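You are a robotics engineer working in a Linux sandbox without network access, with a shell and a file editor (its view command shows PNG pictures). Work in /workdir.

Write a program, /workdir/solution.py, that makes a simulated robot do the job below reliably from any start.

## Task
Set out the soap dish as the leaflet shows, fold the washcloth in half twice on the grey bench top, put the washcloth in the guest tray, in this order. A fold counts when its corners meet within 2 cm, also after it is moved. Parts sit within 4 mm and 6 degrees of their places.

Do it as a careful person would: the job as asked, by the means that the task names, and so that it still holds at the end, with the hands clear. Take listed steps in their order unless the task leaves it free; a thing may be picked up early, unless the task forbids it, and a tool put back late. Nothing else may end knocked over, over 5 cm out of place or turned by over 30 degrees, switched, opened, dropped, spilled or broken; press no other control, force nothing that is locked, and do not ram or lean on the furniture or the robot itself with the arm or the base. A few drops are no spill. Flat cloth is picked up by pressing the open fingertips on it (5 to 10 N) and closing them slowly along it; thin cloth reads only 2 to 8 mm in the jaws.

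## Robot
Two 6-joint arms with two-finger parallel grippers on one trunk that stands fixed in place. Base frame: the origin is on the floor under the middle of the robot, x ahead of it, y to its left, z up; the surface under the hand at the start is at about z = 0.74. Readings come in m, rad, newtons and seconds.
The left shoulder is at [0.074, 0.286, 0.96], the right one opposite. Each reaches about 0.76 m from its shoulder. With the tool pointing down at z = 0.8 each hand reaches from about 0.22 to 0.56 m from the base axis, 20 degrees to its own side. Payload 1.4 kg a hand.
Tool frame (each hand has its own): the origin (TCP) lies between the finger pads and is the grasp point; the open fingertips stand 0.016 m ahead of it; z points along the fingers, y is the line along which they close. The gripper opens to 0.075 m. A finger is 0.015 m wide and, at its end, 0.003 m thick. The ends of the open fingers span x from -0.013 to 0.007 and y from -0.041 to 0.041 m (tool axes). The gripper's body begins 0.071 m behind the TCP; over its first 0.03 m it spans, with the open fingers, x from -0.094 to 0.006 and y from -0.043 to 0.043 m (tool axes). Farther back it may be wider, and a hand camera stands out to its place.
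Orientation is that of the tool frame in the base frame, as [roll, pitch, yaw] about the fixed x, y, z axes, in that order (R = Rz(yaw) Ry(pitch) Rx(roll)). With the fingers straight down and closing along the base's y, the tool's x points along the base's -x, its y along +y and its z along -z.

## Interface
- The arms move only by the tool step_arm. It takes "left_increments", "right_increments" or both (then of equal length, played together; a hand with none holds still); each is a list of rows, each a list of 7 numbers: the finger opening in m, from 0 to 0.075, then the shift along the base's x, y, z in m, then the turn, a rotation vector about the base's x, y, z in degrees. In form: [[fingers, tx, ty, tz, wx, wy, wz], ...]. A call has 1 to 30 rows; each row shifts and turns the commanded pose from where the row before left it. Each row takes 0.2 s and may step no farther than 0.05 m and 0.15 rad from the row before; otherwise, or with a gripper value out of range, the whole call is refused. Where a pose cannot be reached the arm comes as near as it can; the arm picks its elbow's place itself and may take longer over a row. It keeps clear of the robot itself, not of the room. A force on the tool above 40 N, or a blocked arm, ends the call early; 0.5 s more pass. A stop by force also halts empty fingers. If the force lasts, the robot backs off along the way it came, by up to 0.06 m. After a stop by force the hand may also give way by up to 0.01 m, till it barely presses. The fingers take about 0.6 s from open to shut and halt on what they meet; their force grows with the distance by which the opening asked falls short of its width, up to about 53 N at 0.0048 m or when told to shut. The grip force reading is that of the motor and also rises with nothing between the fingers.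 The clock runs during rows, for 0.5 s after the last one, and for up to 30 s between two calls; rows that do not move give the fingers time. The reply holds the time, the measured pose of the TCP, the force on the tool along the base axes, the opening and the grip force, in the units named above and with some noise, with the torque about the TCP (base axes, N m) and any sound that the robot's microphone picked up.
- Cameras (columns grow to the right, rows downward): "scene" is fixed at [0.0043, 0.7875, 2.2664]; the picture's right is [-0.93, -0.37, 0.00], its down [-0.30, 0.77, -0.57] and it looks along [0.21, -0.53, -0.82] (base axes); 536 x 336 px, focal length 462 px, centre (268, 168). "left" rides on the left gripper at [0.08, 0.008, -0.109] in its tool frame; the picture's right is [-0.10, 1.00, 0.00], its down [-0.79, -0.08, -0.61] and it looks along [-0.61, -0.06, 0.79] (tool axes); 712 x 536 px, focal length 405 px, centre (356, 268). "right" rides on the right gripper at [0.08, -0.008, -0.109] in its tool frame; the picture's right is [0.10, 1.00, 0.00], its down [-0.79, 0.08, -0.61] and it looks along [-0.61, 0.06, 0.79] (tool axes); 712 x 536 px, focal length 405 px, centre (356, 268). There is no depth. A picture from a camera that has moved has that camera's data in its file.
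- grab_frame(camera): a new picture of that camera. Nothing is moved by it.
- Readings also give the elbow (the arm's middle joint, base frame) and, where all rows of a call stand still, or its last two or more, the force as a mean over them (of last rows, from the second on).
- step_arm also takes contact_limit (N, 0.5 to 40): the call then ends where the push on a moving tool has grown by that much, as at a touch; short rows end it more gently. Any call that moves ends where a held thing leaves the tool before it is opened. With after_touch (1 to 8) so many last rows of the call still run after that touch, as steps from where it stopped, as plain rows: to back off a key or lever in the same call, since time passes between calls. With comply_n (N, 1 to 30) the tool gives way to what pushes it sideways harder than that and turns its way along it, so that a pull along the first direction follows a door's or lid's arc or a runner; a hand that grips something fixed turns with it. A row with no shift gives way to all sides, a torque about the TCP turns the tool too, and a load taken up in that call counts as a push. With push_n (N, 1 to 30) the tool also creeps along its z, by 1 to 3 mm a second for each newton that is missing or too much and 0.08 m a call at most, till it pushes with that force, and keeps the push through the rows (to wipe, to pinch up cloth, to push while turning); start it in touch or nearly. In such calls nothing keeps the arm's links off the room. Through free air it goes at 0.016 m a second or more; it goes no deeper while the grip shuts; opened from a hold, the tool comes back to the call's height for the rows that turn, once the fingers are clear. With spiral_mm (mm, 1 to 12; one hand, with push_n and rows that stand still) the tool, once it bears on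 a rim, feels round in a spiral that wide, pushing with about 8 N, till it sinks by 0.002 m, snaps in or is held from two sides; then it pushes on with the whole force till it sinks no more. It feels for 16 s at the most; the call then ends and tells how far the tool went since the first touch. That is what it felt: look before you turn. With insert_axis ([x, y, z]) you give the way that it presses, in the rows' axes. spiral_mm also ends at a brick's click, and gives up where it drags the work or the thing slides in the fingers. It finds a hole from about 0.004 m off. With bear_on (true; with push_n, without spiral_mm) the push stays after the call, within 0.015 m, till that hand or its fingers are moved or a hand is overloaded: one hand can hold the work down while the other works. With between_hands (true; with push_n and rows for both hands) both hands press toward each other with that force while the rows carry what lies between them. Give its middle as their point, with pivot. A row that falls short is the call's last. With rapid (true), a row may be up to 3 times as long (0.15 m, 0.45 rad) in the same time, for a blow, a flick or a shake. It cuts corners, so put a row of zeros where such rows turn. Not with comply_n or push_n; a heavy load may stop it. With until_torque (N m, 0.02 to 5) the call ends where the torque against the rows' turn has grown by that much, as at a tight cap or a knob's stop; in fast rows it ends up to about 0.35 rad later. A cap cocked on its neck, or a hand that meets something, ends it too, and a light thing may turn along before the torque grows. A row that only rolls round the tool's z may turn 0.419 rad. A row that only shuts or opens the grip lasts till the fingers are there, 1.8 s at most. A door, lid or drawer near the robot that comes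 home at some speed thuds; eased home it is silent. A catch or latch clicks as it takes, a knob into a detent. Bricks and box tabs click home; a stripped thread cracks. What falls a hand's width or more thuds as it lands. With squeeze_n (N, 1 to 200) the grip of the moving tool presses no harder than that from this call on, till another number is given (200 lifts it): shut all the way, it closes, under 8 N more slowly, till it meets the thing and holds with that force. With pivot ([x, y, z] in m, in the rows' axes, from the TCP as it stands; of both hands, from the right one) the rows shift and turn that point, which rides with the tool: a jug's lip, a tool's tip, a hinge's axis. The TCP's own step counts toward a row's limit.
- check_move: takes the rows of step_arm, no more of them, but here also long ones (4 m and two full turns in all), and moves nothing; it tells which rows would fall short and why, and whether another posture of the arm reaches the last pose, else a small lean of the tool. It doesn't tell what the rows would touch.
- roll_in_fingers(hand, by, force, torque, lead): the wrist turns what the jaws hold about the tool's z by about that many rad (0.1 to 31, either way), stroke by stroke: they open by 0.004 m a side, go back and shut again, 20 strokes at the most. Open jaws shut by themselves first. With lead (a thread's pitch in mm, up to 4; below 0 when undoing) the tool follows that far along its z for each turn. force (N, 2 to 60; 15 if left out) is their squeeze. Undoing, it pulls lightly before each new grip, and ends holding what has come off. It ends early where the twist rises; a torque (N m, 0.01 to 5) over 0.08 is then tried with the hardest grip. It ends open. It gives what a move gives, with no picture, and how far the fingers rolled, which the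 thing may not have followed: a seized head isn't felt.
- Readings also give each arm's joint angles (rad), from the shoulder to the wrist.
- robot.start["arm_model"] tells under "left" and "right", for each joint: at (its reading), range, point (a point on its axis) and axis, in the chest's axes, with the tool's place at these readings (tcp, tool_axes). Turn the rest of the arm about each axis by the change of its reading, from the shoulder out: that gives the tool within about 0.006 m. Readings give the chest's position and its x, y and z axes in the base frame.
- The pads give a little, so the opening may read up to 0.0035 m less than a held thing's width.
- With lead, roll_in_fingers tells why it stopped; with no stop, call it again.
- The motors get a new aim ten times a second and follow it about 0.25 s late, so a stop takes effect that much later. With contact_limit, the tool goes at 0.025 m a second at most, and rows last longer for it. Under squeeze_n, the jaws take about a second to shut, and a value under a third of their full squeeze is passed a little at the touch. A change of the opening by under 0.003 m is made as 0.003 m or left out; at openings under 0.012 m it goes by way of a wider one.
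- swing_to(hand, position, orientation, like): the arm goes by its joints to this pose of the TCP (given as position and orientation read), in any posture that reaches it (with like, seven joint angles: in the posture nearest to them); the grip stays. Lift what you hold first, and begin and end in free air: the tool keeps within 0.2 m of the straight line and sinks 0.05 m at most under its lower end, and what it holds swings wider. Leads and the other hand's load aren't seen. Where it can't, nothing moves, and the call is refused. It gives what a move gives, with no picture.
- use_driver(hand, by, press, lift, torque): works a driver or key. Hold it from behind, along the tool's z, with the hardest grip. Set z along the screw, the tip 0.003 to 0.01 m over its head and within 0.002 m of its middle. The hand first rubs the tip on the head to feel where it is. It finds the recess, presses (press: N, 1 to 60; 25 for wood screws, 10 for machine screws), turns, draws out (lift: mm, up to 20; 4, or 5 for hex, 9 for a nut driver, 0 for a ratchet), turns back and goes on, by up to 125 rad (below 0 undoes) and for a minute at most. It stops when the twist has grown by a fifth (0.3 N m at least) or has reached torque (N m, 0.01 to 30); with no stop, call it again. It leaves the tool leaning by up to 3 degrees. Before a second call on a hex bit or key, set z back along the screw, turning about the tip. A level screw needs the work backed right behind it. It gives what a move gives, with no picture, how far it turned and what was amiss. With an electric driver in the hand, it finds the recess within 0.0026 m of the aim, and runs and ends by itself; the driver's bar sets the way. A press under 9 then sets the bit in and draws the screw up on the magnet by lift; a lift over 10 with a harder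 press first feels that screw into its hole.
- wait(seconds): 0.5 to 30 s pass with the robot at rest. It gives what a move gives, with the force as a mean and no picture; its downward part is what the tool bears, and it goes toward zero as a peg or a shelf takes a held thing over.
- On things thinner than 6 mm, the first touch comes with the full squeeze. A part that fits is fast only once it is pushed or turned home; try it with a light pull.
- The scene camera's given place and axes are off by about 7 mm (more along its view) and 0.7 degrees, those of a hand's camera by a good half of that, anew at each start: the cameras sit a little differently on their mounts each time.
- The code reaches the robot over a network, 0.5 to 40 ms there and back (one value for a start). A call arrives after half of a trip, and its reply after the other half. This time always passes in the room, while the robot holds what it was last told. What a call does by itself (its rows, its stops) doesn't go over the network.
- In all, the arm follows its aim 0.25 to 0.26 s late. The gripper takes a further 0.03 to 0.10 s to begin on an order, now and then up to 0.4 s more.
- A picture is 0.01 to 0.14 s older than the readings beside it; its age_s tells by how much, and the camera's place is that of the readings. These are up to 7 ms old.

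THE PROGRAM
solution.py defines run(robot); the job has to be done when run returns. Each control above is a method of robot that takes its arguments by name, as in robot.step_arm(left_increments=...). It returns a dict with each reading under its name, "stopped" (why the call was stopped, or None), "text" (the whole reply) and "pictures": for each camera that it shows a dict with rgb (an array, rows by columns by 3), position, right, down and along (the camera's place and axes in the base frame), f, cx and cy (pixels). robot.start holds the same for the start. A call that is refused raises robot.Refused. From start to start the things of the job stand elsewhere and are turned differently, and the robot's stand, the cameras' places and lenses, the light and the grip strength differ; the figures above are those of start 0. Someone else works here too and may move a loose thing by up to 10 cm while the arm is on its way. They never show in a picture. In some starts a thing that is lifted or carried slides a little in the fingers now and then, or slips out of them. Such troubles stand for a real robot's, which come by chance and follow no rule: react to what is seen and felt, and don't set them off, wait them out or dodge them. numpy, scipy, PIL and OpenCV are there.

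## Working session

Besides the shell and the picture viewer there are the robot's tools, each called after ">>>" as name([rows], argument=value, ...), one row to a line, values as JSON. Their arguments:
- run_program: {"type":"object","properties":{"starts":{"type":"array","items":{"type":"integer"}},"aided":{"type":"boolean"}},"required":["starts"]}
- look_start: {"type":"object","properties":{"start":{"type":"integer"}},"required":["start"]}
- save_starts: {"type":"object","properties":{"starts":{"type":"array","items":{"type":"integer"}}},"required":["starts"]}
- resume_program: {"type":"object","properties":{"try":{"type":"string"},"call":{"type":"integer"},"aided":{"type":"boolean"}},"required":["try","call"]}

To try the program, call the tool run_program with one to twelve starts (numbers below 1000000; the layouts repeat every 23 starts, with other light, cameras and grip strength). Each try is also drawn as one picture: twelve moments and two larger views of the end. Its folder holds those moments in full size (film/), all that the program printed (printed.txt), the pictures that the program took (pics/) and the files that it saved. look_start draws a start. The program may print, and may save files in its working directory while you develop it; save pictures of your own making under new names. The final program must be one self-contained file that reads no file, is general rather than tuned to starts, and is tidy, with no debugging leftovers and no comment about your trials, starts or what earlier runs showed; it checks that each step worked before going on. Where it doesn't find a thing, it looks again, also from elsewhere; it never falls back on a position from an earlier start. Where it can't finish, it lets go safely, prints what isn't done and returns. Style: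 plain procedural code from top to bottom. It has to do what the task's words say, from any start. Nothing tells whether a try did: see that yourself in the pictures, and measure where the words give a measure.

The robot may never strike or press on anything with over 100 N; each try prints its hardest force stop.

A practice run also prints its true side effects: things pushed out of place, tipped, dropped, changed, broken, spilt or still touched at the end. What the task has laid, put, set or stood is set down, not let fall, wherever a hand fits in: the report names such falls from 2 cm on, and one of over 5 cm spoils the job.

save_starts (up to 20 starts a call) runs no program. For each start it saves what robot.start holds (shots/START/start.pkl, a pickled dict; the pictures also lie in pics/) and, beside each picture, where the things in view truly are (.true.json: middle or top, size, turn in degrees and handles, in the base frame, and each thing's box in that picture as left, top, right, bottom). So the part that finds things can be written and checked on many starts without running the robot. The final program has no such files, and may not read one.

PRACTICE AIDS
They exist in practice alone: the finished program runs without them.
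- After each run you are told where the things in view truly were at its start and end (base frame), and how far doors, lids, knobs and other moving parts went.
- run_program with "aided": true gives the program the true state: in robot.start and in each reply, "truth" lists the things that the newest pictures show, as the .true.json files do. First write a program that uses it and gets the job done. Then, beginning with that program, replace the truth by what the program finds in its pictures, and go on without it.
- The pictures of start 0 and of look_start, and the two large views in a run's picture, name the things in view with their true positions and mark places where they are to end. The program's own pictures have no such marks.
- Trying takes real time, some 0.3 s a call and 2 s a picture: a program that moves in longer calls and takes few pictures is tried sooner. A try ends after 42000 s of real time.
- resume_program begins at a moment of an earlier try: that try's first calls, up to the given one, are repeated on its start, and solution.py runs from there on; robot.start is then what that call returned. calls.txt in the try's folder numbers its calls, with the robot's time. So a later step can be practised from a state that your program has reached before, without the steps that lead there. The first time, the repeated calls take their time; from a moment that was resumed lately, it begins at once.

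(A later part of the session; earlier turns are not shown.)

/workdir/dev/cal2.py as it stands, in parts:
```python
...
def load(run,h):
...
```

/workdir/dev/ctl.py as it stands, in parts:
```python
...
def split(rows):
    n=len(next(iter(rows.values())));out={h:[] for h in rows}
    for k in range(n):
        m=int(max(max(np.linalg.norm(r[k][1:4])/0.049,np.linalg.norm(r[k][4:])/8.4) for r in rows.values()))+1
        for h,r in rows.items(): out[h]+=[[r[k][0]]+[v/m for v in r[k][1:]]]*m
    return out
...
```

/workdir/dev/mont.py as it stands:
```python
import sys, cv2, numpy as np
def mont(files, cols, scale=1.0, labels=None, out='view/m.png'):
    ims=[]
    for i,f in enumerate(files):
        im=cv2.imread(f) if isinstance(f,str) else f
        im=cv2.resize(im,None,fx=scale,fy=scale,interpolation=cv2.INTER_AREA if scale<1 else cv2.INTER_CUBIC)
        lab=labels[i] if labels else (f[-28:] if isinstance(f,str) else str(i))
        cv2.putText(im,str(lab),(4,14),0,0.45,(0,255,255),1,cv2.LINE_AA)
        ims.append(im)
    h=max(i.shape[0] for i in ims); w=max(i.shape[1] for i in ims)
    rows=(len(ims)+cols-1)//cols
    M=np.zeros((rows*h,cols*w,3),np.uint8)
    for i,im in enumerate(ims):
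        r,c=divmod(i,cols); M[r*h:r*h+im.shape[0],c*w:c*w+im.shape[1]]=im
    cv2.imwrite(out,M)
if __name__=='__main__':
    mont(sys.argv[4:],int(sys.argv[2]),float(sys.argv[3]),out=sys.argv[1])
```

```bash
cd /workdir; grep -h -e lowered runs/011_start{0,1,2,6,14,22}/dbg.txt | cut -c1-90; echo; for s in 4 15 17; do echo == $s; awk '/CHECKPOINT dish/{f=1} /CHECKPOINT rest/{f=0} f' runs/011_start$s/dbg.txt | grep -e plan -e draw -e width -e "grip at" -e STOP -e SOUND | cut -c1-170; done; for s in 8 22; do grep STOP runs/011_start$s/dbg.txt | cut -c1-130 | head -4; done; grep -n -B3 -A3 "14[5-9]\]" runs/011_start17/dbg.txt | cut -c1-150 | head -12
```

```text
[172] lowered [ 0.2836 -0.7516  2.9853] [-0.1025 -0.0204  0.0895]
[220] lowered [-1.9176 -3.1526 14.4082] [-0.7852  0.6398  0.1486]
[328] lowered [-0.847  -0.4038  1.932 ] [-0.3709 -0.2828  0.1898]
[143] lowered [1.6557 0.2198 6.152 ] [-0.0624 -0.0061  0.0941]
[233] lowered [-1.4697 -1.7234  8.2591] [ 0.1147  1.0515 -0.2998]
[302] lowered [0.5905 1.9957 4.3781] [ 0.2895 -0.1473  0.2169]
[151] lowered [1.3073 2.5307 7.0505] [ 0.3994 -0.0092 -0.1047]
[227] lowered [-2.7493  2.2394 13.5043] [ 2.2848  1.7361 -0.2344]
[348] lowered [0.1702 3.4697 8.6698] [ 9.7598  0.1286 -0.1974]
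[136] lowered [2.9597 0.4961 7.3453] [-0.0294 -0.9577 -0.0006]
[228] lowered [-0.7186 -1.0866  5.8949] [-0.0252  0.2569  0.3116]
[295] lowered [ 0.0598 -0.116   2.4517] [-0.1575  0.0525 -0.0775]
[183] lowered [-1.29   -1.3243  2.8996] [-0.4269  0.351   0.0601]
[250] lowered [0.3443 1.459  6.0218] [ 0.3909 -0.0087  0.0926]
[324] lowered [ 1.2334 -0.7521  1.6856] [-0.0635 -0.3736 -0.3761]
[268] lowered [0.0098 1.3506 8.0391] [ 0.3369 -0.0886 -0.2065]
[340] lowered [0.3271 1.9815 2.6799] [0.4471 0.0882 0.1321]
[406] lowered [1.3942 0.5074 1.8099] [-0.2542 -0.5593  0.2014]

== 4
[147] plan rest [(inf, 'right', -20, None), (inf, 'left', -20, '(0.2800 -0.2800 0.7400 | 0.0)'), (inf, 'right', -20, '(0.2800 -0.2800 0.7400 | 0.0)')]
[158] draw rest left 29.0000 0.0000 (0.6662 0.2347 0.7686 | 173.7) [0.6623 0.2353 0.7683]
[159] drawn (0.6048 0.2409 0.7621 | 173.8)
[167] plan rest [(inf, 'right', -20, None), (inf, 'left', -20, '(0.2800 -0.2800 0.7400 | 0.0)'), (inf, 'right', -20, '(0.2800 -0.2800 0.7400 | 0.0)')]
[177] draw rest left 26.0000 0.0000 (0.6454 0.2422 0.7686 | 173.7) [0.6425 0.2427 0.7681]
[178] drawn (0.5821 0.2488 0.7580 | 174.1)
[186] plan rest [(inf, 'right', -20, None), (inf, 'left', -20, '(0.2800 -0.2800 0.7400 | 0.0)'), (inf, 'right', -20, '(0.2800 -0.2800 0.7400 | 0.0)')]
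[194] draw rest left 23.0000 0.0000 (0.6328 0.2422 0.7687 | 174.1) [0.6338 0.2431 0.7679]
[195] drawn (0.5752 0.2489 0.7632 | 174.1)
[203] plan rest [(inf, 'right', -20, None), (inf, 'left', -20, '(0.2800 -0.2800 0.7400 | 0.0)'), (inf, 'right', -20, '(0.2800 -0.2800 0.7400 | 0.0)')]
[213] draw rest left 23.0000 0.0000 (0.6302 0.2436 0.7688 | 173.9) [0.6317 0.2434 0.7675]
[214] drawn (0.5689 0.2498 0.7594 | 173.9)
[222] plan rest [(inf, 'right', -20, None), (inf, 'left', -20, '(0.2800 -0.2800 0.7400 | 0.0)'), (inf, 'right', -20, '(0.2800 -0.2800 0.7400 | 0.0)')]
[232] draw rest left 20.0000 0.0000 (0.6212 0.2444 0.7687 | 174.0) [0.6193 0.2453 0.7669]
[233] drawn (0.5605 0.2511 0.7633 | 174.1)
[266] plan rest [(inf, 'right', -20, None), (inf, 'left', -20, '(0.2800 -0.2800 0.7400 | 0.0)'), (inf, 'right', -20, '(0.2800 -0.2800 0.7400 | 0.0)')]
[273] draw rest left 20.0000 0.0000 (0.6121 0.2458 0.7679 | 173.5) [0.6155 0.2456 0.7668]
[274] drawn (0.5563 0.2517 0.7597 | 173.9)
[306] plan rest [(inf, 'right', -20, None), (inf, 'left', -20, '(0.2800 -0.2800 0.7400 | 0.0)'), (inf, 'right', -20, '(0.2800 -0.2800 0.7400 | 0.0)')]
[316] draw rest left 20.0000 0.0000 (0.6100 0.2466 0.7674 | 173.9) [0.6128 0.246  0.7678]
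[317] drawn (0.5486 0.2522 0.7556 | 173.8)
== 15
[135] plan rest [(inf, 'right', -20, None), (inf, 'left', -20, '(0.2800 -0.3200 0.7400 | 0.0)'), (inf, 'right', -20, '(0.2800 -0.3200 0.7400 | 0.0)')]
[146] draw rest left 44.0000 -50.0000 (0.6874 0.0811 0.7692 | 161.8) [0.6832 0.0801 0.7683]
[147] drawn (0.6681 0.1310 0.7663 | 161.1)
[155] plan rest [(inf, 'right', -20, None), (inf, 'left', -20, '(0.2800 -0.3200 0.7400 | 0.0)'), (inf, 'right', -20, '(0.2800 -0.3200 0.7400 | 0.0)')]
[165] draw rest left 38.0000 -30.0000 (0.6746 0.1184 0.7723 | 163.8) [0.6697 0.1202 0.7682]
[166] drawn (0.6347 0.1578 0.7682 | 163.8)
[174] plan rest [(inf, 'right', -20, None), (7.7, 'left', 35, '(0.3200 -0.1600 0.7400 | 135.0)'), (inf, 'right', -20, '(0.2800 -0.3200 0.7400 | 0.0)')]
[187] grip at [-0.5966 -1.9217 -0.3618] 0.0020
[188] width 0.0465
[198] plan rest [(0.2, 'right', 5, None)]
== 17
[197] plan rest [(inf, 'right', -20, None), (inf, 'left', -20, '(0.3200 -0.2000 0.7400 | 0.0)'), (inf, 'right', -20, '(0.3200 -0.2000 0.7400 | 0.0)')]
[208] draw rest right 32.0000 0.0000 (0.6239 -0.0244 0.7763 | -154.8) [ 0.6168 -0.0274  0.7658]
[209] drawn (0.5624 -0.0546 0.7574 | -154.5)
[217] plan rest [(inf, 'right', -20, None), (inf, 'left', -20, '(0.3200 -0.2000 0.7400 | 0.0)'), (inf, 'right', -20, '(0.3200 -0.2000 0.7400 | 0.0)')]
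[228] draw rest right 32.0000 0.0000 (0.6194 -0.0289 0.7684 | -154.4) [ 0.6153 -0.0291  0.7662]
[229] drawn (0.5630 -0.0555 0.7658 | -154.3)
[237] plan rest [(inf, 'right', -20, None), (inf, 'left', -20, '(0.3200 -0.2000 0.7400 | 0.0)'), (inf, 'right', -20, '(0.3200 -0.2000 0.7400 | 0.0)')]
[248] draw rest right 32.0000 0.0000 (0.6313 -0.0174 0.7735 | -154.4) [ 0.6261 -0.0212  0.7681]
[249] drawn (0.5770 -0.0450 0.7754 | -154.5)
[257] plan rest [(inf, 'right', -20, None), (inf, 'left', -20, '(0.3200 -0.2000 0.7400 | 0.0)'), (inf, 'right', -20, '(0.3200 -0.2000 0.7400 | 0.0)')]
[268] draw rest right 32.0000 0.0000 (0.6198 -0.0241 0.7679 | -154.3) [ 0.6274 -0.0206  0.7684]
[269] drawn (0.5687 -0.0495 0.7686 | -154.3)
[277] plan rest [(inf, 'right', -20, None), (inf, 'left', -20, '(0.3200 -0.2000 0.7400 | 0.0)'), (inf, 'right', -20, '(0.3200 -0.2000 0.7400 | 0.0)')]
[288] draw rest right 32.0000 0.0000 (0.6261 -0.0215 0.7720 | -154.4) [ 0.6263 -0.0206  0.7673]
[289] drawn (0.5677 -0.0499 0.7599 | -154.5)
[297] plan rest [(inf, 'right', -20, None), (inf, 'left', -20, '(0.3200 -0.2000 0.7400 | 0.0)'), (inf, 'right', -20, '(0.3200 -0.2000 0.7400 | 0.0)')]
[308] draw rest right 32.0000 0.0000 (0.6235 -0.0209 0.7686 | -154.2) [ 0.6236 -0.0223  0.7678]
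[309] drawn (0.5706 -0.0469 0.7699 | -154.2)
[318] plan rest [(inf, 'right', -20, None), (inf, 'left', -20, '(0.3200 -0.2000 0.7400 | 0.0)'), (inf, 'right', -20, '(0.3200 -0.2000 0.7400 | 0.0)')]
[326] draw rest right 38.0000 0.0000 (0.6377 -0.0154 0.7694 | -154.0) [ 0.6375 -0.0163  0.7681]
[327] drawn (0.5830 -0.0426 0.7647 | -154.0)
[122] STOP stopped in row 2 (right hand): the force on the tool passed its limit at 40 N (the readings are from after the stop); t
[129] STOP None time_s: 216.8 left_position: [0.5585, 0.1539, 0.87] left_orientation: [-3.138, 0.213, 2.597] left_contact_force: [
[122] STOP stopped in row 6 (left hand): the force on the tool passed its limit at 40 N (the readings are from after the stop); th
[128] STOP stopped in row 2 (left hand): the force on the tool passed its limit at 40 N (the readings are from after the stop); th
[130] STOP stopped in row 2 (left hand): the force on the tool passed its limit at 40 N (the readings are from after the stop); th
[134] STOP stopped in row 4 (left hand): the force on the tool passed its limit at 40 N (the readings are from after the stop); th
54-[140] grip at [3.6831 3.1132 3.4644] 0.0061
55-[141] width 0.0570
56-[144] held dish (0.88, 69, array([0.3939, 0.4624, 0.1428]), array([ 0.7865, -0.154 ,  0.4703]))
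57:[145] STOP None time_s: 266.4 left_position: [0.2736, 0.3724, 0.9977] left_orientation: [-3.135, 0.092, -2.808] left_contact_force: [1.9, 0.0, 0.9]
58:[148] held dish (0.7, 70, array([ 0.1074, -0.1457, -0.0313]), array([-0.0118,  0.1986, -0.1677]))
59:[148] tray in view (0.53, 51, array([-2.0547,  0.0181, -0.9668]), array([ 0.1647, -0.1333, -0.4532]))
60:[148] off [-269.9677  -73.0093   50.3744] [-24.4943  19.7769  91.518 ]
61:[149] STOP None time_s: 274.5 left_position: [0.2733, 0.3724, 0.9977] left_orientation: [-3.135, 0.092, -2.808] left_contact_force: [1.6, 1.6, 0.9]
62-[155] held dish (0.9, 69, array([-0.4937,  0.044 ,  0.0932]), array([ 0.0237,  0.8839, -0.0176]))
63-[155] tray in view (0.3, 159, array([1.4521, 0.0162, 2.2821]), array([-0.313 , -0.2292,  0.1594]))
64-[155] off [ 2.3497  6.6684 13.6235] [ 1.4747 -0.0862 -0.0386]
```

```bash
cd /workdir; grep STOP runs/011_start8/dbg.txt | head -1; sed -n 117,126p runs/011_start8/calls.txt; awk '/CHECKPOINT survey/{f=1} /CHECKPOINT dish/{f=0} f' runs/011_start22/dbg.txt | cut -c1-150 | head -32; echo; grep -e "off \[" -e lowered -e seated -e "tray in" runs/011_start1/dbg.txt | tail -11 | cut -c1-140
```

```text
[122] STOP stopped in row 2 (right hand): the force on the tool passed its limit at 40 N (the readings are from after the stop); the commanded pose is now the measured one time_s: 198.1 left_position: [0.2677, 0.3712, 0.9957] left_orientation: [3.138, 0.095, -2.778] left_contact_force: [0.6, -0.5, -1.3] left_mean force: [1.02, 0.12, 0.08] left_moment: [0.0, -0.06, -0.03] left_grip_width: 0.075 left_gripper_force: 0.1 left_joint 
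117 194.6 s step_arm
118 194.6 s grab_frame
119 196.4 s step_arm
120 197.2 s step_arm
121 197.2 s grab_frame
122 198.1 s step_arm
123 199.8 s step_arm
124 206.0 s step_arm
125 206.7 s step_arm
126 206.8 s grab_frame
[83] CHECKPOINT survey call 83 cpu 19.9977
[83] plan dish [(inf, 'right', -20, None), (7.3, 'left', 0, '(0.3000 -0.0200 0.7400 | 45.0)'), (inf, 'right', -20, '(0.2800 -0.1800 0.7400 | 0.0)')]
[88] measure dish left [0.16 0.21] (86, '(0.6290 0.3324 0.7417 | 81.6)')
[92] measure dish left [0.16 0.45 0.27] (85, '(0.6165 0.3053 0.7418 | 81.9)')
[112] candidate dish 0.4921 (0.6140 0.2850 0.7400 | 84.0)
[112] candidate dish 0.3678 (0.2240 -0.3670 0.7400 | 90.0)
[112] candidate dish 0.3194 (0.2240 -0.4070 0.7400 | 90.0)
[112] candidate dish 0.3127 (0.2300 0.3330 0.7400 | 66.0)
[117] measure dish left [0.71 0.71 0.19] (95, '(0.6190 0.2889 0.7429 | 81.4)')
[120] measure dish left [0.88 0.88 0.1 ] (107, '(0.6179 0.2908 0.7400 | 81.8)')
[120] plan dish [(inf, 'right', -20, None), (7.4, 'left', 0, '(0.3000 -0.0200 0.7400 | 45.0)'), (inf, 'right', -20, '(0.2800 -0.1800 0.7400 | 0.0)')]
[122] STOP stopped in row 6 (left hand): the force on the tool passed its limit at 40 N (the readings are from after the stop); the commanded pose is 
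[126] measure dish left [0.75 0.8 ] (75, '(0.6246 0.2894 0.7402 | 81.9)')
[126] take dish (0.6246 0.2894 0.7402 | 81.9) hand (0.5914 0.2912 0.7458 | 81.8)
[128] STOP stopped in row 2 (left hand): the force on the tool passed its limit at 40 N (the readings are from after the stop); the commanded pose is 
[130] STOP stopped in row 2 (left hand): the force on the tool passed its limit at 40 N (the readings are from after the stop); the commanded pose is 
[133] measure dish left [0.75 0.83] (75, '(0.6289 0.2888 0.7388 | 81.9)')
[133] take dish (0.6289 0.2888 0.7388 | 81.9) hand (0.5982 0.2914 0.7427 | 82.0)
[134] STOP stopped in row 4 (left hand): the force on the tool passed its limit at 40 N (the readings are from after the stop); the commanded pose is 
[137] STOP stopped in row 1 (left hand): the force on the tool passed its limit at 40 N (the readings are from after the stop); the commanded pose is 
[138] grip at [-16.3399  -0.0695  -6.0566] 0.0177
[139] width 0.0028
[144] measure dish left [0.19 0.69 0.18] (89, '(0.6495 0.2898 0.7364 | 82.4)')
[147] measure dish left [0.85 0.81 0.07] (107, '(0.6488 0.2886 0.7398 | 82.1)')
[147] plan dish [(inf, 'right', -20, None), (inf, 'left', -20, '(0.2800 -0.1800 0.7400 | 0.0)'), (inf, 'right', -20, '(0.2800 -0.1800 0.7400 | 0.0)')]
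[150] measure dish left [0.68 0.68] (92, '(0.6503 0.2933 0.7392 | 82.0)')
[157] draw dish left 23.0000 0.0000 (0.6567 0.2863 0.7511 | 178.8) [0.6498 0.2897 0.745 ]
[158] drawn (0.6011 0.2876 0.7471 | 179.0)
[164] measure dish left [0.29 0.68 0.27] (95, '(0.6118 0.2902 0.7417 | 75.5)')
[167] measure dish left [0.91 0.9  0.08] (107, '(0.6154 0.2878 0.7404 | 75.6)')
[167] plan dish [(inf, 'right', -20, None), (6.7, 'left', -10, '(0.3000 0.0000 0.7400 | 45.0)'), (inf, 'right', -20, '(0.2800 -0.1800 0.7400 | 0.0)')]
[172] measure dish left [0.36 0.92] (76, '(0.6217 0.2831 0.7403 | 75.2)')

[280] tray in view (0.78, 125, array([ 0.7914, -0.7546, -0.1942]), array([-0.0042, -0.039 ,  0.101 ]))
[280] off [-2.3107 -0.762  13.2096] [-0.1054  0.8537 -1.2146]
[287] tray in view (0.75, 122, array([ 0.5004, -0.1357, -0.0569]), array([ 0.0128, -0.0395,  0.1216]))
[287] off [-3.1999 -1.1863  5.6821] [ 0.2483 -0.1236  0.3573]
[294] tray in view (0.84, 122, array([-0.8947,  0.9577, -0.0121]), array([-0.0216,  0.1499, -0.1577]))
[294] off [1.7993 1.959  4.533 ] [ 0.111   0.1653 -0.1826]
[301] tray in view (0.73, 130, array([ 1.2124,  0.014 , -0.5989]), array([ 0.1724, -0.0784,  0.1369]))
[301] off [0.7637 1.5442 4.4359] [ 0.1764 -0.0403  0.1744]
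[302] lowered [0.5905 1.9957 4.3781] [ 0.2895 -0.1473  0.2169]
[309] tray in view (0.74, 187, array([-0.639 ,  1.5792, -0.3865]), array([ 0.0116, -0.0055, -0.1927]))
[309] seated soap 0.7045 44 [-2.7858 -2.1317  7.7666] [ 3.3287 -0.7815  0.593 ]
```

```bash
cd /workdir/dev; cat > pick.py <<'EOF'
from lib import *
# usage: pick.py cols scale run:n run:n ...   (n = call number, nearest at or before)
ims=[];lab=[]
for a in sys.argv[3:]:
    run,n=a.split(':'); d=f'/workdir/runs/{run}'
    vs=pickle.load(open(d+'/views.pkl','rb'))[1]
    files=[f for f in sorted(glob.glob(d+'/pics/*.png')) if not os.path.basename(f).startswith('000')]
    for m in n.split(','):
        i=max(i for i,v in enumerate(vs) if v['n']<=int(m))
        ims.append(np.clip(cv2.imread(files[i])*1.2,0,255).astype(np.uint8));lab.append(f"{run} {vs[i]['n']} {vs[i]['camera']}")
mont(ims,int(sys.argv[1]),float(sys.argv[2]),lab,'/workdir/view/m.png')
EOF
python3 pick.py 4 0.62 011_start8:118,121,126 011_start13:125,131 011_start1:304,310 011_start2:229
```

```text
(no output)
```

View /workdir/view/m.png

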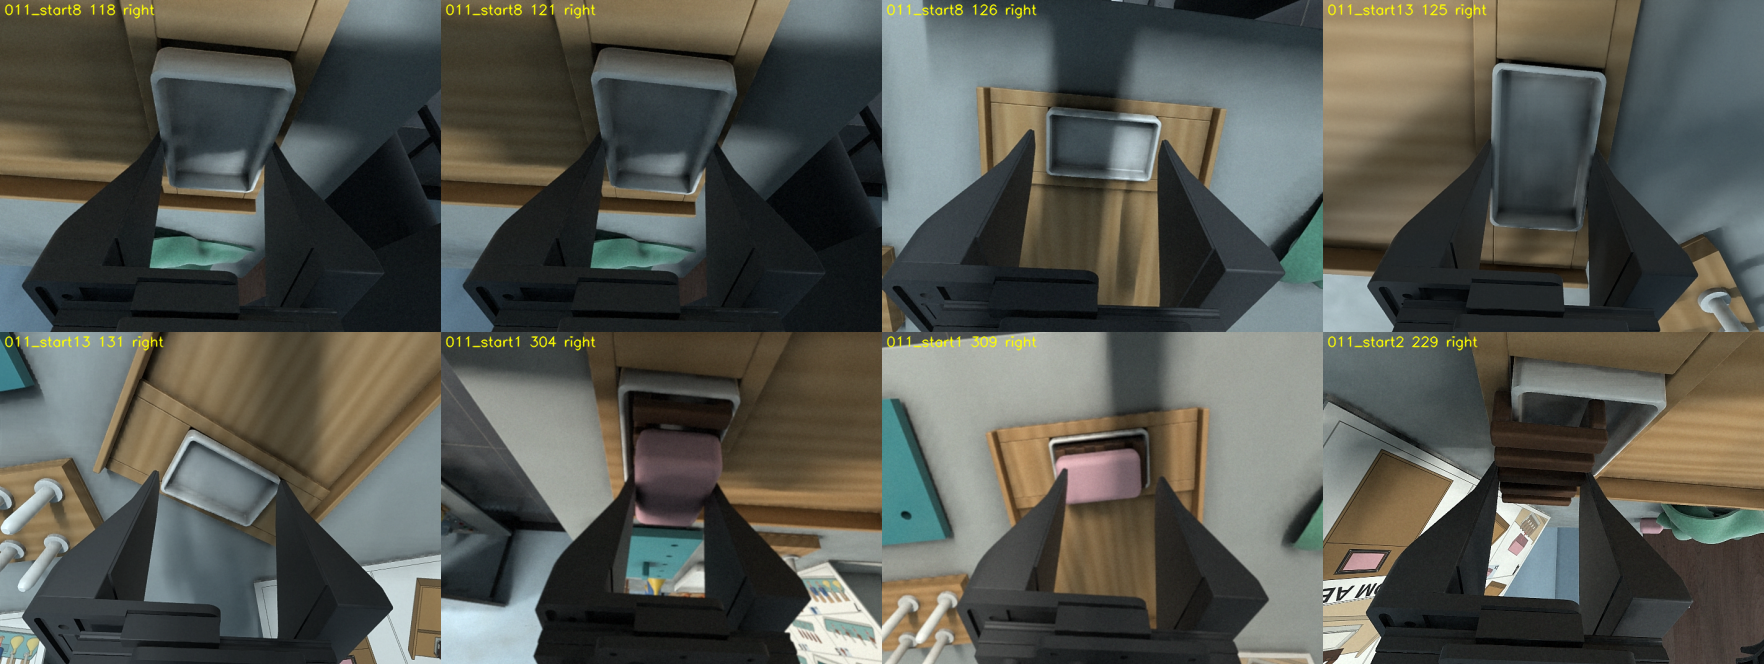

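```bash
cd /workdir/dev; awk '/CHECKPOINT dish/{f=1} /CHECKPOINT rest/{f=0} f' ../runs/011_start15/dbg.txt | sed -n '14,26p' | cut -c1-140; python3 pick.py 4 0.5 011_start15:183,191,195,202,206,212,216,220
```

```text
[174] plan rest [(inf, 'right', -20, None), (7.7, 'left', 35, '(0.3200 -0.1600 0.7400 | 135.0)'), (inf, 'right', -20, '(0.2800 -0.3200 0.740
[177] measure rest left [0.71 0.7 ] (77, '(0.6637 0.1430 0.7416 | -14.4)')
[177] take rest (0.6637 0.1430 0.7416 | -14.4) hand (0.6533 0.1450 0.7886 | 165.4)
[182] measure rest left [0.79 0.73] (75, '(0.6621 0.1441 0.7411 | -14.3)')
[182] take rest (0.6621 0.1441 0.7411 | -14.3) hand (0.6643 0.1437 0.7792 | 165.7)
[187] grip at [-0.5966 -1.9217 -0.3618] 0.0020
[188] width 0.0465
[192] held rest (0.78, 54, array([-0.8001, -0.2831,  1.6143]), array([-0.0915,  0.1963, -0.1742]))
[195] held rest (0.51, 55, array([ 1.3425,  0.2702, -1.8886]), array([0.4292, 0.6353, 0.6539]))
[198] plan rest [(0.2, 'right', 5, None)]
[203] measure rest right [0.48 0.21] (157, '(0.3172 -0.1591 0.7484 | -40.4)')
[207] measure rest right [0.36 0.41 0.05] (157, '(0.3159 -0.1576 0.7463 | -39.2)')
[229] candidate rest 0.4102 (0.3260 -0.1680 0.7400 | 138.0)
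```

View /workdir/view/m.png

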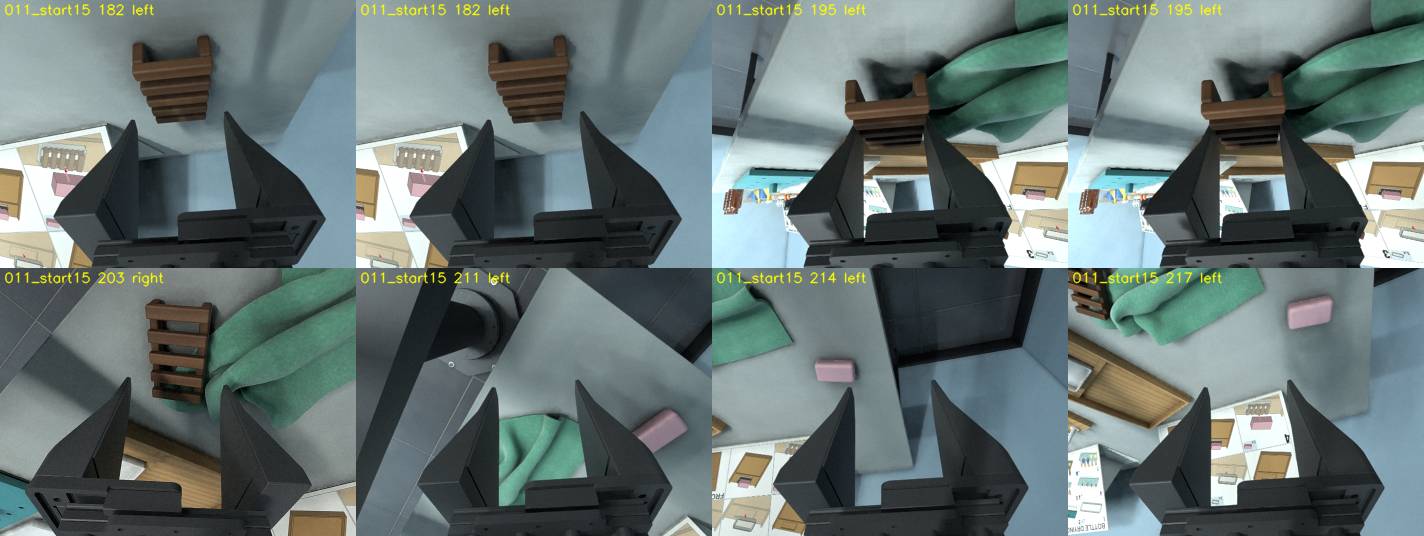

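```bash
cd /workdir && wc -l src/*.py dev/*.py && ls runs | tail -20
```

```text
   358 src/10_arm.py
   456 src/20_see.py
   179 src/30_survey.py
   265 src/40_parts.py
     9 dev/build.py
    15 dev/cal1.py
    22 dev/cal2.py
    35 dev/cal3.py
    18 dev/cal4.py
    53 dev/cal5.py
    67 dev/ctl.py
    20 dev/e1.py
    16 dev/e2.py
    17 dev/e3.py
    67 dev/exp_head.py
    36 dev/fing.py
    56 dev/hooks.py
    42 dev/kin.py
    44 dev/lib.py
    17 dev/mont.py
    11 dev/pick.py
    25 dev/t1.py
    41 dev/t2.py
    16 dev/t3.py
    31 dev/t4.py
    14 dev/t5.py
    13 dev/t6.py
    19 dev/t7.py
    14 dev/t8.py
     7 dev/t9.py
    84 dev/vis.py
  2067 total
008_start10
009_start0
009_start14
009_start6
010_start0
010_start15
010_start17
010_start4
011_start0
011_start1
011_start13
011_start14
011_start15
011_start17
011_start2
011_start20
011_start22
011_start4
011_start6
011_start8
```

```bash
cd /workdir && cat src/10_arm.py
```

```text
"""Sets out the soap dish, folds the washcloth in half twice and lays it in the guest tray.

The arms' readings are some degrees off, so both arms are first calibrated on pictures of the
tray. Every thing is then measured again from close by before it is taken or set down, and each
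step is checked in a new picture. Lengths are in m, angles in rad, places in the base frame.
"""
import cv2
import numpy as np
from scipy import ndimage
from scipy.optimize import least_squares
from scipy.spatial.transform import Rotation

HANDS = ("left", "right")
OTHER = {"left": "right", "right": "left"}
BENCH_Z = 0.74
UP = np.array([0.0, 0.0, 1.0])
DEG = np.pi / 180

ROBOT = {}    # the link to the robot and its last reply
ARM = {}      # by hand: model, calibration and state of the command
THINGS = {}   # by name: where the thing was last measured
MARKS = {}    # by name: the things that haven't been moved since, as landmarks
SIGHTS = []   # measurements of landmarks, for the calibration
BENCH = {}    # the bench top's front and left edges


# ------------------------------------------------------------------ geometry

def turn(vector):
    return cv2.Rodrigues(np.asarray(vector, float))[0]


def turn_of(matrix):
    return Rotation.from_matrix(matrix).as_rotvec()


def yaw_matrix(yaw):
    return turn([0, 0, yaw])


def yaw_of(matrix):
    return np.arctan2(matrix[1, 0], matrix[0, 0])


def wrap(angle, period=2 * np.pi):
    return (angle + period / 2) % period - period / 2


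def unit(vector):
    return vector / (np.linalg.norm(vector, axis=-1, keepdims=True) + 1e-12)


def heading(yaw):
    return np.array([np.cos(yaw), np.sin(yaw), 0.0])


def compose(a, b):
    """Poses are pairs of a position and a rotation matrix."""
    return a[0] + a[1] @ b[0], a[1] @ b[1]


def inverse(a):
    return -a[1].T @ a[0], a[1].T


def flat_pose(x, y, z, yaw):
    return np.array([x, y, z], float), yaw_matrix(yaw)


def apart(a, b, lever=0.06):
    """The distance of two poses, with their turn counted at this lever."""
    return np.linalg.norm(np.r_[a[0] - b[0], lever * turn_of(a[1] @ b[1].T)])


def raised(pose, height):
    return pose[0] + height * UP, pose[1]


# ------------------------------------------------------------------ the arms

JOINTS = [0, 1, 3, 4, 5, 6]
UPRIGHT = np.array([0, 0, 1, 1, 1, 0]) * np.pi / 2
DOWN = np.diag([-1.0, 1.0, -1.0])
TIP = np.array([-0.001, 0.0, 0.016])   # between the fingertips, in the tool frame
OPEN = 0.075
FRICTION = np.array([0.0055, 0.021, 0.016, 0.010, 0.009, 0.010])   # how far a joint trails

# Spread of an arm's errors: joint zeros, shift and tilt of its base, shift and turn of its hand, sag.
ERROR_SPREAD = np.r_[np.array([1, 1.5, 1.5, 3, 3, 3]) * DEG, [0.008] * 3, [0.6 * DEG] * 2,
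                     [0.003] * 3, [1.5 * DEG] * 3, [0.02] * 2]


def tool_axes(yaw, lean=0.0, side=0.0):
    """Fingers down and closing across the heading yaw; lean tips them towards that heading."""
    return yaw_matrix(yaw) @ turn([side, 0, 0]) @ turn([0, -lean, 0]) @ DOWN


def chain(hand, q):
    """The model's TCP pose at these joint angles, with a point and the axis of each joint."""
    arm = ARM[hand]
    pose, points, axes = (np.zeros(3), np.eye(3)), [], []
    for point, axis, angle in zip(arm["point"], arm["axis"], q - arm["at"]):
        points.append(pose[0] + pose[1] @ point)
        axes.append(pose[1] @ axis)
        step = turn(axis * angle)
        pose = compose(pose, (point - step @ point, step))
    return compose(pose, arm["tcp"]), np.array(points), np.array(axes)


def model_joints(hand, positions, axes):
    """Joint angles that give these TCP poses in the model; a stretched arm where too far."""
    tcp, points, joint_axes = ARM[hand]["upright"]
    wrist = np.array([points[3, 0], points[3, 1], points[4, 2]])
    fore = points[3] - points[2]
    upper, lower = np.linalg.norm(points[2] - points[1]), np.linalg.norm(fore)
    w = positions + axes @ (DOWN.T @ (wrist - tcp[0])) - np.r_[points[0, :2], points[1, 2]]
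    swing = np.arctan2(w[:, 1], w[:, 0])
    local = Rotation.from_rotvec(np.outer(-swing, UP)).as_matrix() @ axes @ DOWN.T
    pitch = np.arctan2(local[:, 0, 2], local[:, 2, 2])
    tilt = -np.arcsin(np.clip(local[:, 1, 2], -1, 1))
    roll = np.arctan2(local[:, 1, 0], local[:, 1, 1])
    drop = points[3, 2] - wrist[2]
    out = np.hypot(w[:, 0], w[:, 1]) - (points[1, 0] - points[0, 0]) + drop * np.sin(pitch)
    high = w[:, 2] + drop * np.cos(pitch)
    bend = np.arccos(np.clip((out ** 2 + high ** 2 - upper ** 2 - lower ** 2) / (2 * upper * lower), -1, 1))
    shoulder = np.arctan2(out, high) - np.arctan2(lower * np.sin(bend), upper + lower * np.cos(bend))
    elbow = bend - np.arctan2(fore[0], fore[2])
    return UPRIGHT + np.c_[swing * np.sign(joint_axes[0, 2]), shoulder, elbow, pitch - shoulder - elbow,
                           tilt * np.sign(joint_axes[4, 0]), roll * np.sign(joint_axes[5, 2])]


def sag_levers(q):
    """Rough level distance of the wrist from the shoulder and from the elbow."""
    fore = 0.25 * np.sin(q[..., 1] + q[..., 2] - 0.24)
    return np.stack([0.26 * np.sin(q[..., 1]) + fore - 0.35, fore - 0.2], -1)


def error_frames(hand):
    error, shoulder = ARM[hand]["error"], ARM[hand]["upright"][1][1]
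    tilt = turn([error[9], error[10], 0])
    return (shoulder - tilt @ shoulder + error[6:9], tilt), (TIP + error[11:14], turn(error[14:17]))


def tip_pose(hand, q, with_twists=False):
    """Calibrated pose of the fingertips; on request also its twist for each of the arm's errors."""
    error, levers = ARM[hand]["error"], sag_levers(q)
    base, mount = error_frames(hand)
    tcp, points, axes = chain(hand, q + error[:6] + np.r_[0, error[17:] * levers, 0, 0, 0])
    pose = compose(compose(base, tcp), mount)
    if not with_twists:
        return pose
    joints = np.c_[np.cross(axes, pose[0] - base[0] - points @ base[1].T), axes]
    level, none = np.eye(3)[:2], np.zeros((3, 3))
    return pose, np.r_[joints, np.c_[np.eye(3), none], np.c_[np.cross(level, pose[0] - points[1]), level],
                       np.c_[pose[1].T, none], np.c_[none, pose[1].T], joints[1:3] * levers[:, None]].T


def joints_for(hand, poses):
    """Joint readings that put the fingertips at these poses, and how much room the joints have left."""
    error = ARM[hand]["error"]
    base, mount = (inverse(frame) for frame in error_frames(hand))
    positions, axes = np.array([p[0] for p in poses]), np.array([p[1] for p in poses])
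    q = model_joints(hand, (positions + axes @ mount[0]) @ base[1].T + base[0], base[1] @ axes @ mount[1])
    q -= error[:6]
    q[:, 1:3] -= error[17:] * sag_levers(q)
    low, high = ARM[hand]["range"].T
    return np.clip(q, low, high), np.minimum(q - low, high - q).min(1)


def in_reach(hand, poses, room=0.03):
    return joints_for(hand, poses)[1].min() > room


def hand_pose(hand):
    return tip_pose(hand, ARM[hand]["q"])


def read_tcp(reply, hand):
    return (np.array(reply[hand + "_position"]),
            Rotation.from_euler("xyz", reply[hand + "_orientation"]).as_matrix())


def take_reading(reply):
    ROBOT["reply"] = reply
    for hand in HANDS:
        position, axes = read_tcp(reply, hand)
        ARM[hand]["q"] = model_joints(hand, position[None], axes[None])[0]
        ARM[hand]["width"] = reply[hand + "_grip_width"]


def camera_pose(picture):
    axes = np.array([picture["right"], picture["down"], picture["along"]], float).T
    return np.array(picture["position"], float), Rotation.from_matrix(axes).as_matrix()


def set_up(robot):
    ROBOT["link"] = robot
    for store in (THINGS, MARKS, SIGHTS, BENCH):
        store.clear()
    start = robot.start
    chest = np.array(start["chest position"])
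    for hand in HANDS:
        model = start["arm_model"][hand]
        limits = np.array(model["range"])[JOINTS] + np.outer(FRICTION + 0.012, [1, -1])
        limits[2, 0] = 0.42   # the elbow stays a little bent
        tips = compose(read_tcp(start, hand), (TIP, np.eye(3)))
        ARM[hand] = {
            "at": np.array(model["at"])[JOINTS], "range": limits,
            "point": np.array(model["point"])[JOINTS] + chest, "axis": unit(np.array(model["axis"])[JOINTS]),
            "tcp": (np.array(model["tcp"]) + chest, Rotation.from_matrix(np.array(model["tool_axes"]).T).as_matrix()),
            "camera": compose(inverse(tips), camera_pose(start["pictures"][hand])),
            "error": np.zeros(len(ERROR_SPREAD)), "grip": OPEN,
            "lead": np.zeros(6), "unsure": np.ones(6, bool)}
        ARM[hand]["upright"] = chain(hand, UPRIGHT)
    take_reading(start)


# ------------------------------------------------------------------ moving

def send(rows, **options):
    """Plays rows for one or both hands and tells whether they ran in full."""
    count = len(next(iter(rows.values())))
    for first in range(0, count, 30):
        lists = {hand + "_increments": np.asarray(part[first:first + 30], float).tolist()
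                 for hand, part in rows.items()}
        reply = ROBOT["link"].step_arm(**lists, **options)
        take_reading(reply)
        if reply["stopped"] or "out of reach" in reply["text"]:
            for hand in rows:
                ARM[hand].update(lead=np.zeros(6), unsure=np.ones(6, bool))
            return False
    return True


def still_rows(openings):
    return [[opening, 0, 0, 0, 0, 0, 0] for opening in openings]


def rows_along(hand, commands):
    """Rows that take the hand's command through these joint angles."""
    arm = ARM[hand]
    poses = [chain(hand, q)[0] for q in [arm["q"] + arm["lead"], *commands]]
    return np.array([np.r_[arm["grip"], b[0] - a[0], turn_of(b[1] @ a[1].T) / DEG] for a, b in zip(poses, poses[1:])])


def send_commands(commands, rest=1, **options):
    rows = {hand: rows_along(hand, path) for hand, path in commands.items()}
    sizes = np.max([np.maximum(np.linalg.norm(r[:, 1:4], axis=1) / 0.049, np.linalg.norm(r[:, 4:], axis=1) / 8.4)
                    for r in rows.values()], axis=0)
    pieces = sizes.astype(int) + 1
    for hand, part in rows.items():
        part[:, 1:] /= pieces[:, None]
        rows[hand] = list(np.repeat(part, pieces, axis=0)) + still_rows([ARM[hand]["grip"]] * rest)
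    if not send(rows, **options):
        return False
    for hand, path in commands.items():
        ARM[hand]["lead"] = path[-1] - ARM[hand]["q"]
    return True


def follow(paths, touching=False, rest=1, **options):
    """Takes the joints along these paths. Each command leads its joint by what friction holds back."""
    commands, ways, before = {}, {}, {hand: ARM[hand]["q"] for hand in paths}
    for hand, path in paths.items():
        aim, lead, way = ARM[hand]["q"], ARM[hand]["lead"], np.zeros(6)
        commands[hand] = []
        for q in path:
            moves = abs(q - aim) > 0.0015
            way = np.where(moves, np.sign(q - aim), way)
            if len(path) == 1:
                pulling = (way * lead > 0.7 * FRICTION) & (way * lead < 1.5 * FRICTION)
                lead = np.where(moves & ~pulling, 0.85 * way * FRICTION, lead)
            else:
                lead = np.where(moves, way * FRICTION, lead)
            aim = np.where(moves, q, aim)
            commands[hand].append(aim + lead)
        ways[hand] = way
    if not send_commands(commands, rest, **options):
        return False
    for hand in paths:
        arm = ARM[hand]
        if not touching:
            slid = (ways[hand] != 0) & (abs(arm["q"] - before[hand]) > 0.004)
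            arm["lead"] += slid * np.where(arm["unsure"], 1.0, 0.2) * (ways[hand] * FRICTION - arm["lead"])
            arm["unsure"] &= ~slid
    return True


def eased(count):
    """Fractions of a move that starts briskly and ends gently."""
    share = np.arange(1, count + 1) / count
    return np.sin(share * np.pi / 2) if count > 2 else share


def between(a, b, share):
    return a[0] + share * (b[0] - a[0]), turn(share * turn_of(b[1] @ a[1].T)) @ a[1]


def move(targets, step=0.025, within=None, **options):
    """Moves the fingertips in straight lines; with within, goes on until they are that near."""
    starts = {hand: hand_pose(hand) for hand in targets}
    count = 1 + int(max(max(np.linalg.norm(pose[0] - starts[hand][0]) / step,
                            np.linalg.norm(turn_of(pose[1] @ starts[hand][1].T)) / 0.1)
                        for hand, pose in targets.items()))
    done = follow({hand: joints_for(hand, [between(starts[hand], pose, s) for s in eased(count)])[0]
                   for hand, pose in targets.items()}, **options)
    for _ in range(4 if within else 0):
        off = {hand: joints_for(hand, [pose])[0] for hand, pose in targets.items() if miss(hand, pose) > within}
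        if not off:
            break
        done = follow(off, **options)
    return done


def miss(hand, pose):
    return apart(hand_pose(hand), pose)


def travel(hand, pose, height=0.0, within=None):
    """Goes to a pose by the joints; on the way the fingertips keep above height and both ends."""
    now = hand_pose(hand)
    far = np.linalg.norm((pose[0] - now[0])[:2]) > 0.03 or np.linalg.norm(turn_of(pose[1] @ now[1].T)) > 0.4
    floor = max(min(now[0][2], pose[0][2]), height if far else 0.0)
    stops = [ARM[hand]["q"]] + [lifted_joints(hand, end, floor) for end in (now, pose)]
    stops.append(joints_for(hand, [pose])[0][0])
    path = []
    for leg, (a, b) in enumerate(zip(stops, stops[1:])):
        size = np.max(abs(b - a) / [0.08, 0.08, 0.1, 0.12, 0.12, 0.13])
        if size < 0.02:
            continue
        for share in eased(int(size * 1.3) + 2):
            q = a + share * (b - a)
            path.append(lifted_joints(hand, tip_pose(hand, q), floor) if leg == 1 else q)
    done = follow({hand: path}, rest=2) if path else True
    if within and miss(hand, pose) > within:
        done = move({hand: pose}, within=within)
    return done


def lifted_joints(hand, pose, floor):
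    """Joint angles for this pose, raised to floor if lower; the tool tips outwards if it must."""
    position = np.r_[pose[0][:2], max(pose[0][2], floor)]
    outwards = unit(np.cross(position - ARM[hand]["point"][0], UP))
    q, room = joints_for(hand, [(position, turn(outwards * tip) @ pose[1]) for tip in np.arange(0, 0.6, 0.02)])
    return q[np.argmax(room > -1e-6)]


def set_grip(hand, opening, rows=4, **options):
    ARM[hand]["grip"] = opening
    return send({hand: still_rows([opening] * rows)}, **options)


def park(hand):
    """Takes the arm out to its own side, clear of the other one."""
    yaw = (0.35 if hand == "left" else -0.35)
    pose = np.r_[ARM[hand]["point"][0][:2], 0.98] + 0.22 * heading(yaw), tool_axes(yaw, 5 * DEG)
    if np.linalg.norm(hand_pose(hand)[0] - pose[0]) > 0.04:
        travel(hand, pose, 0.87)
```

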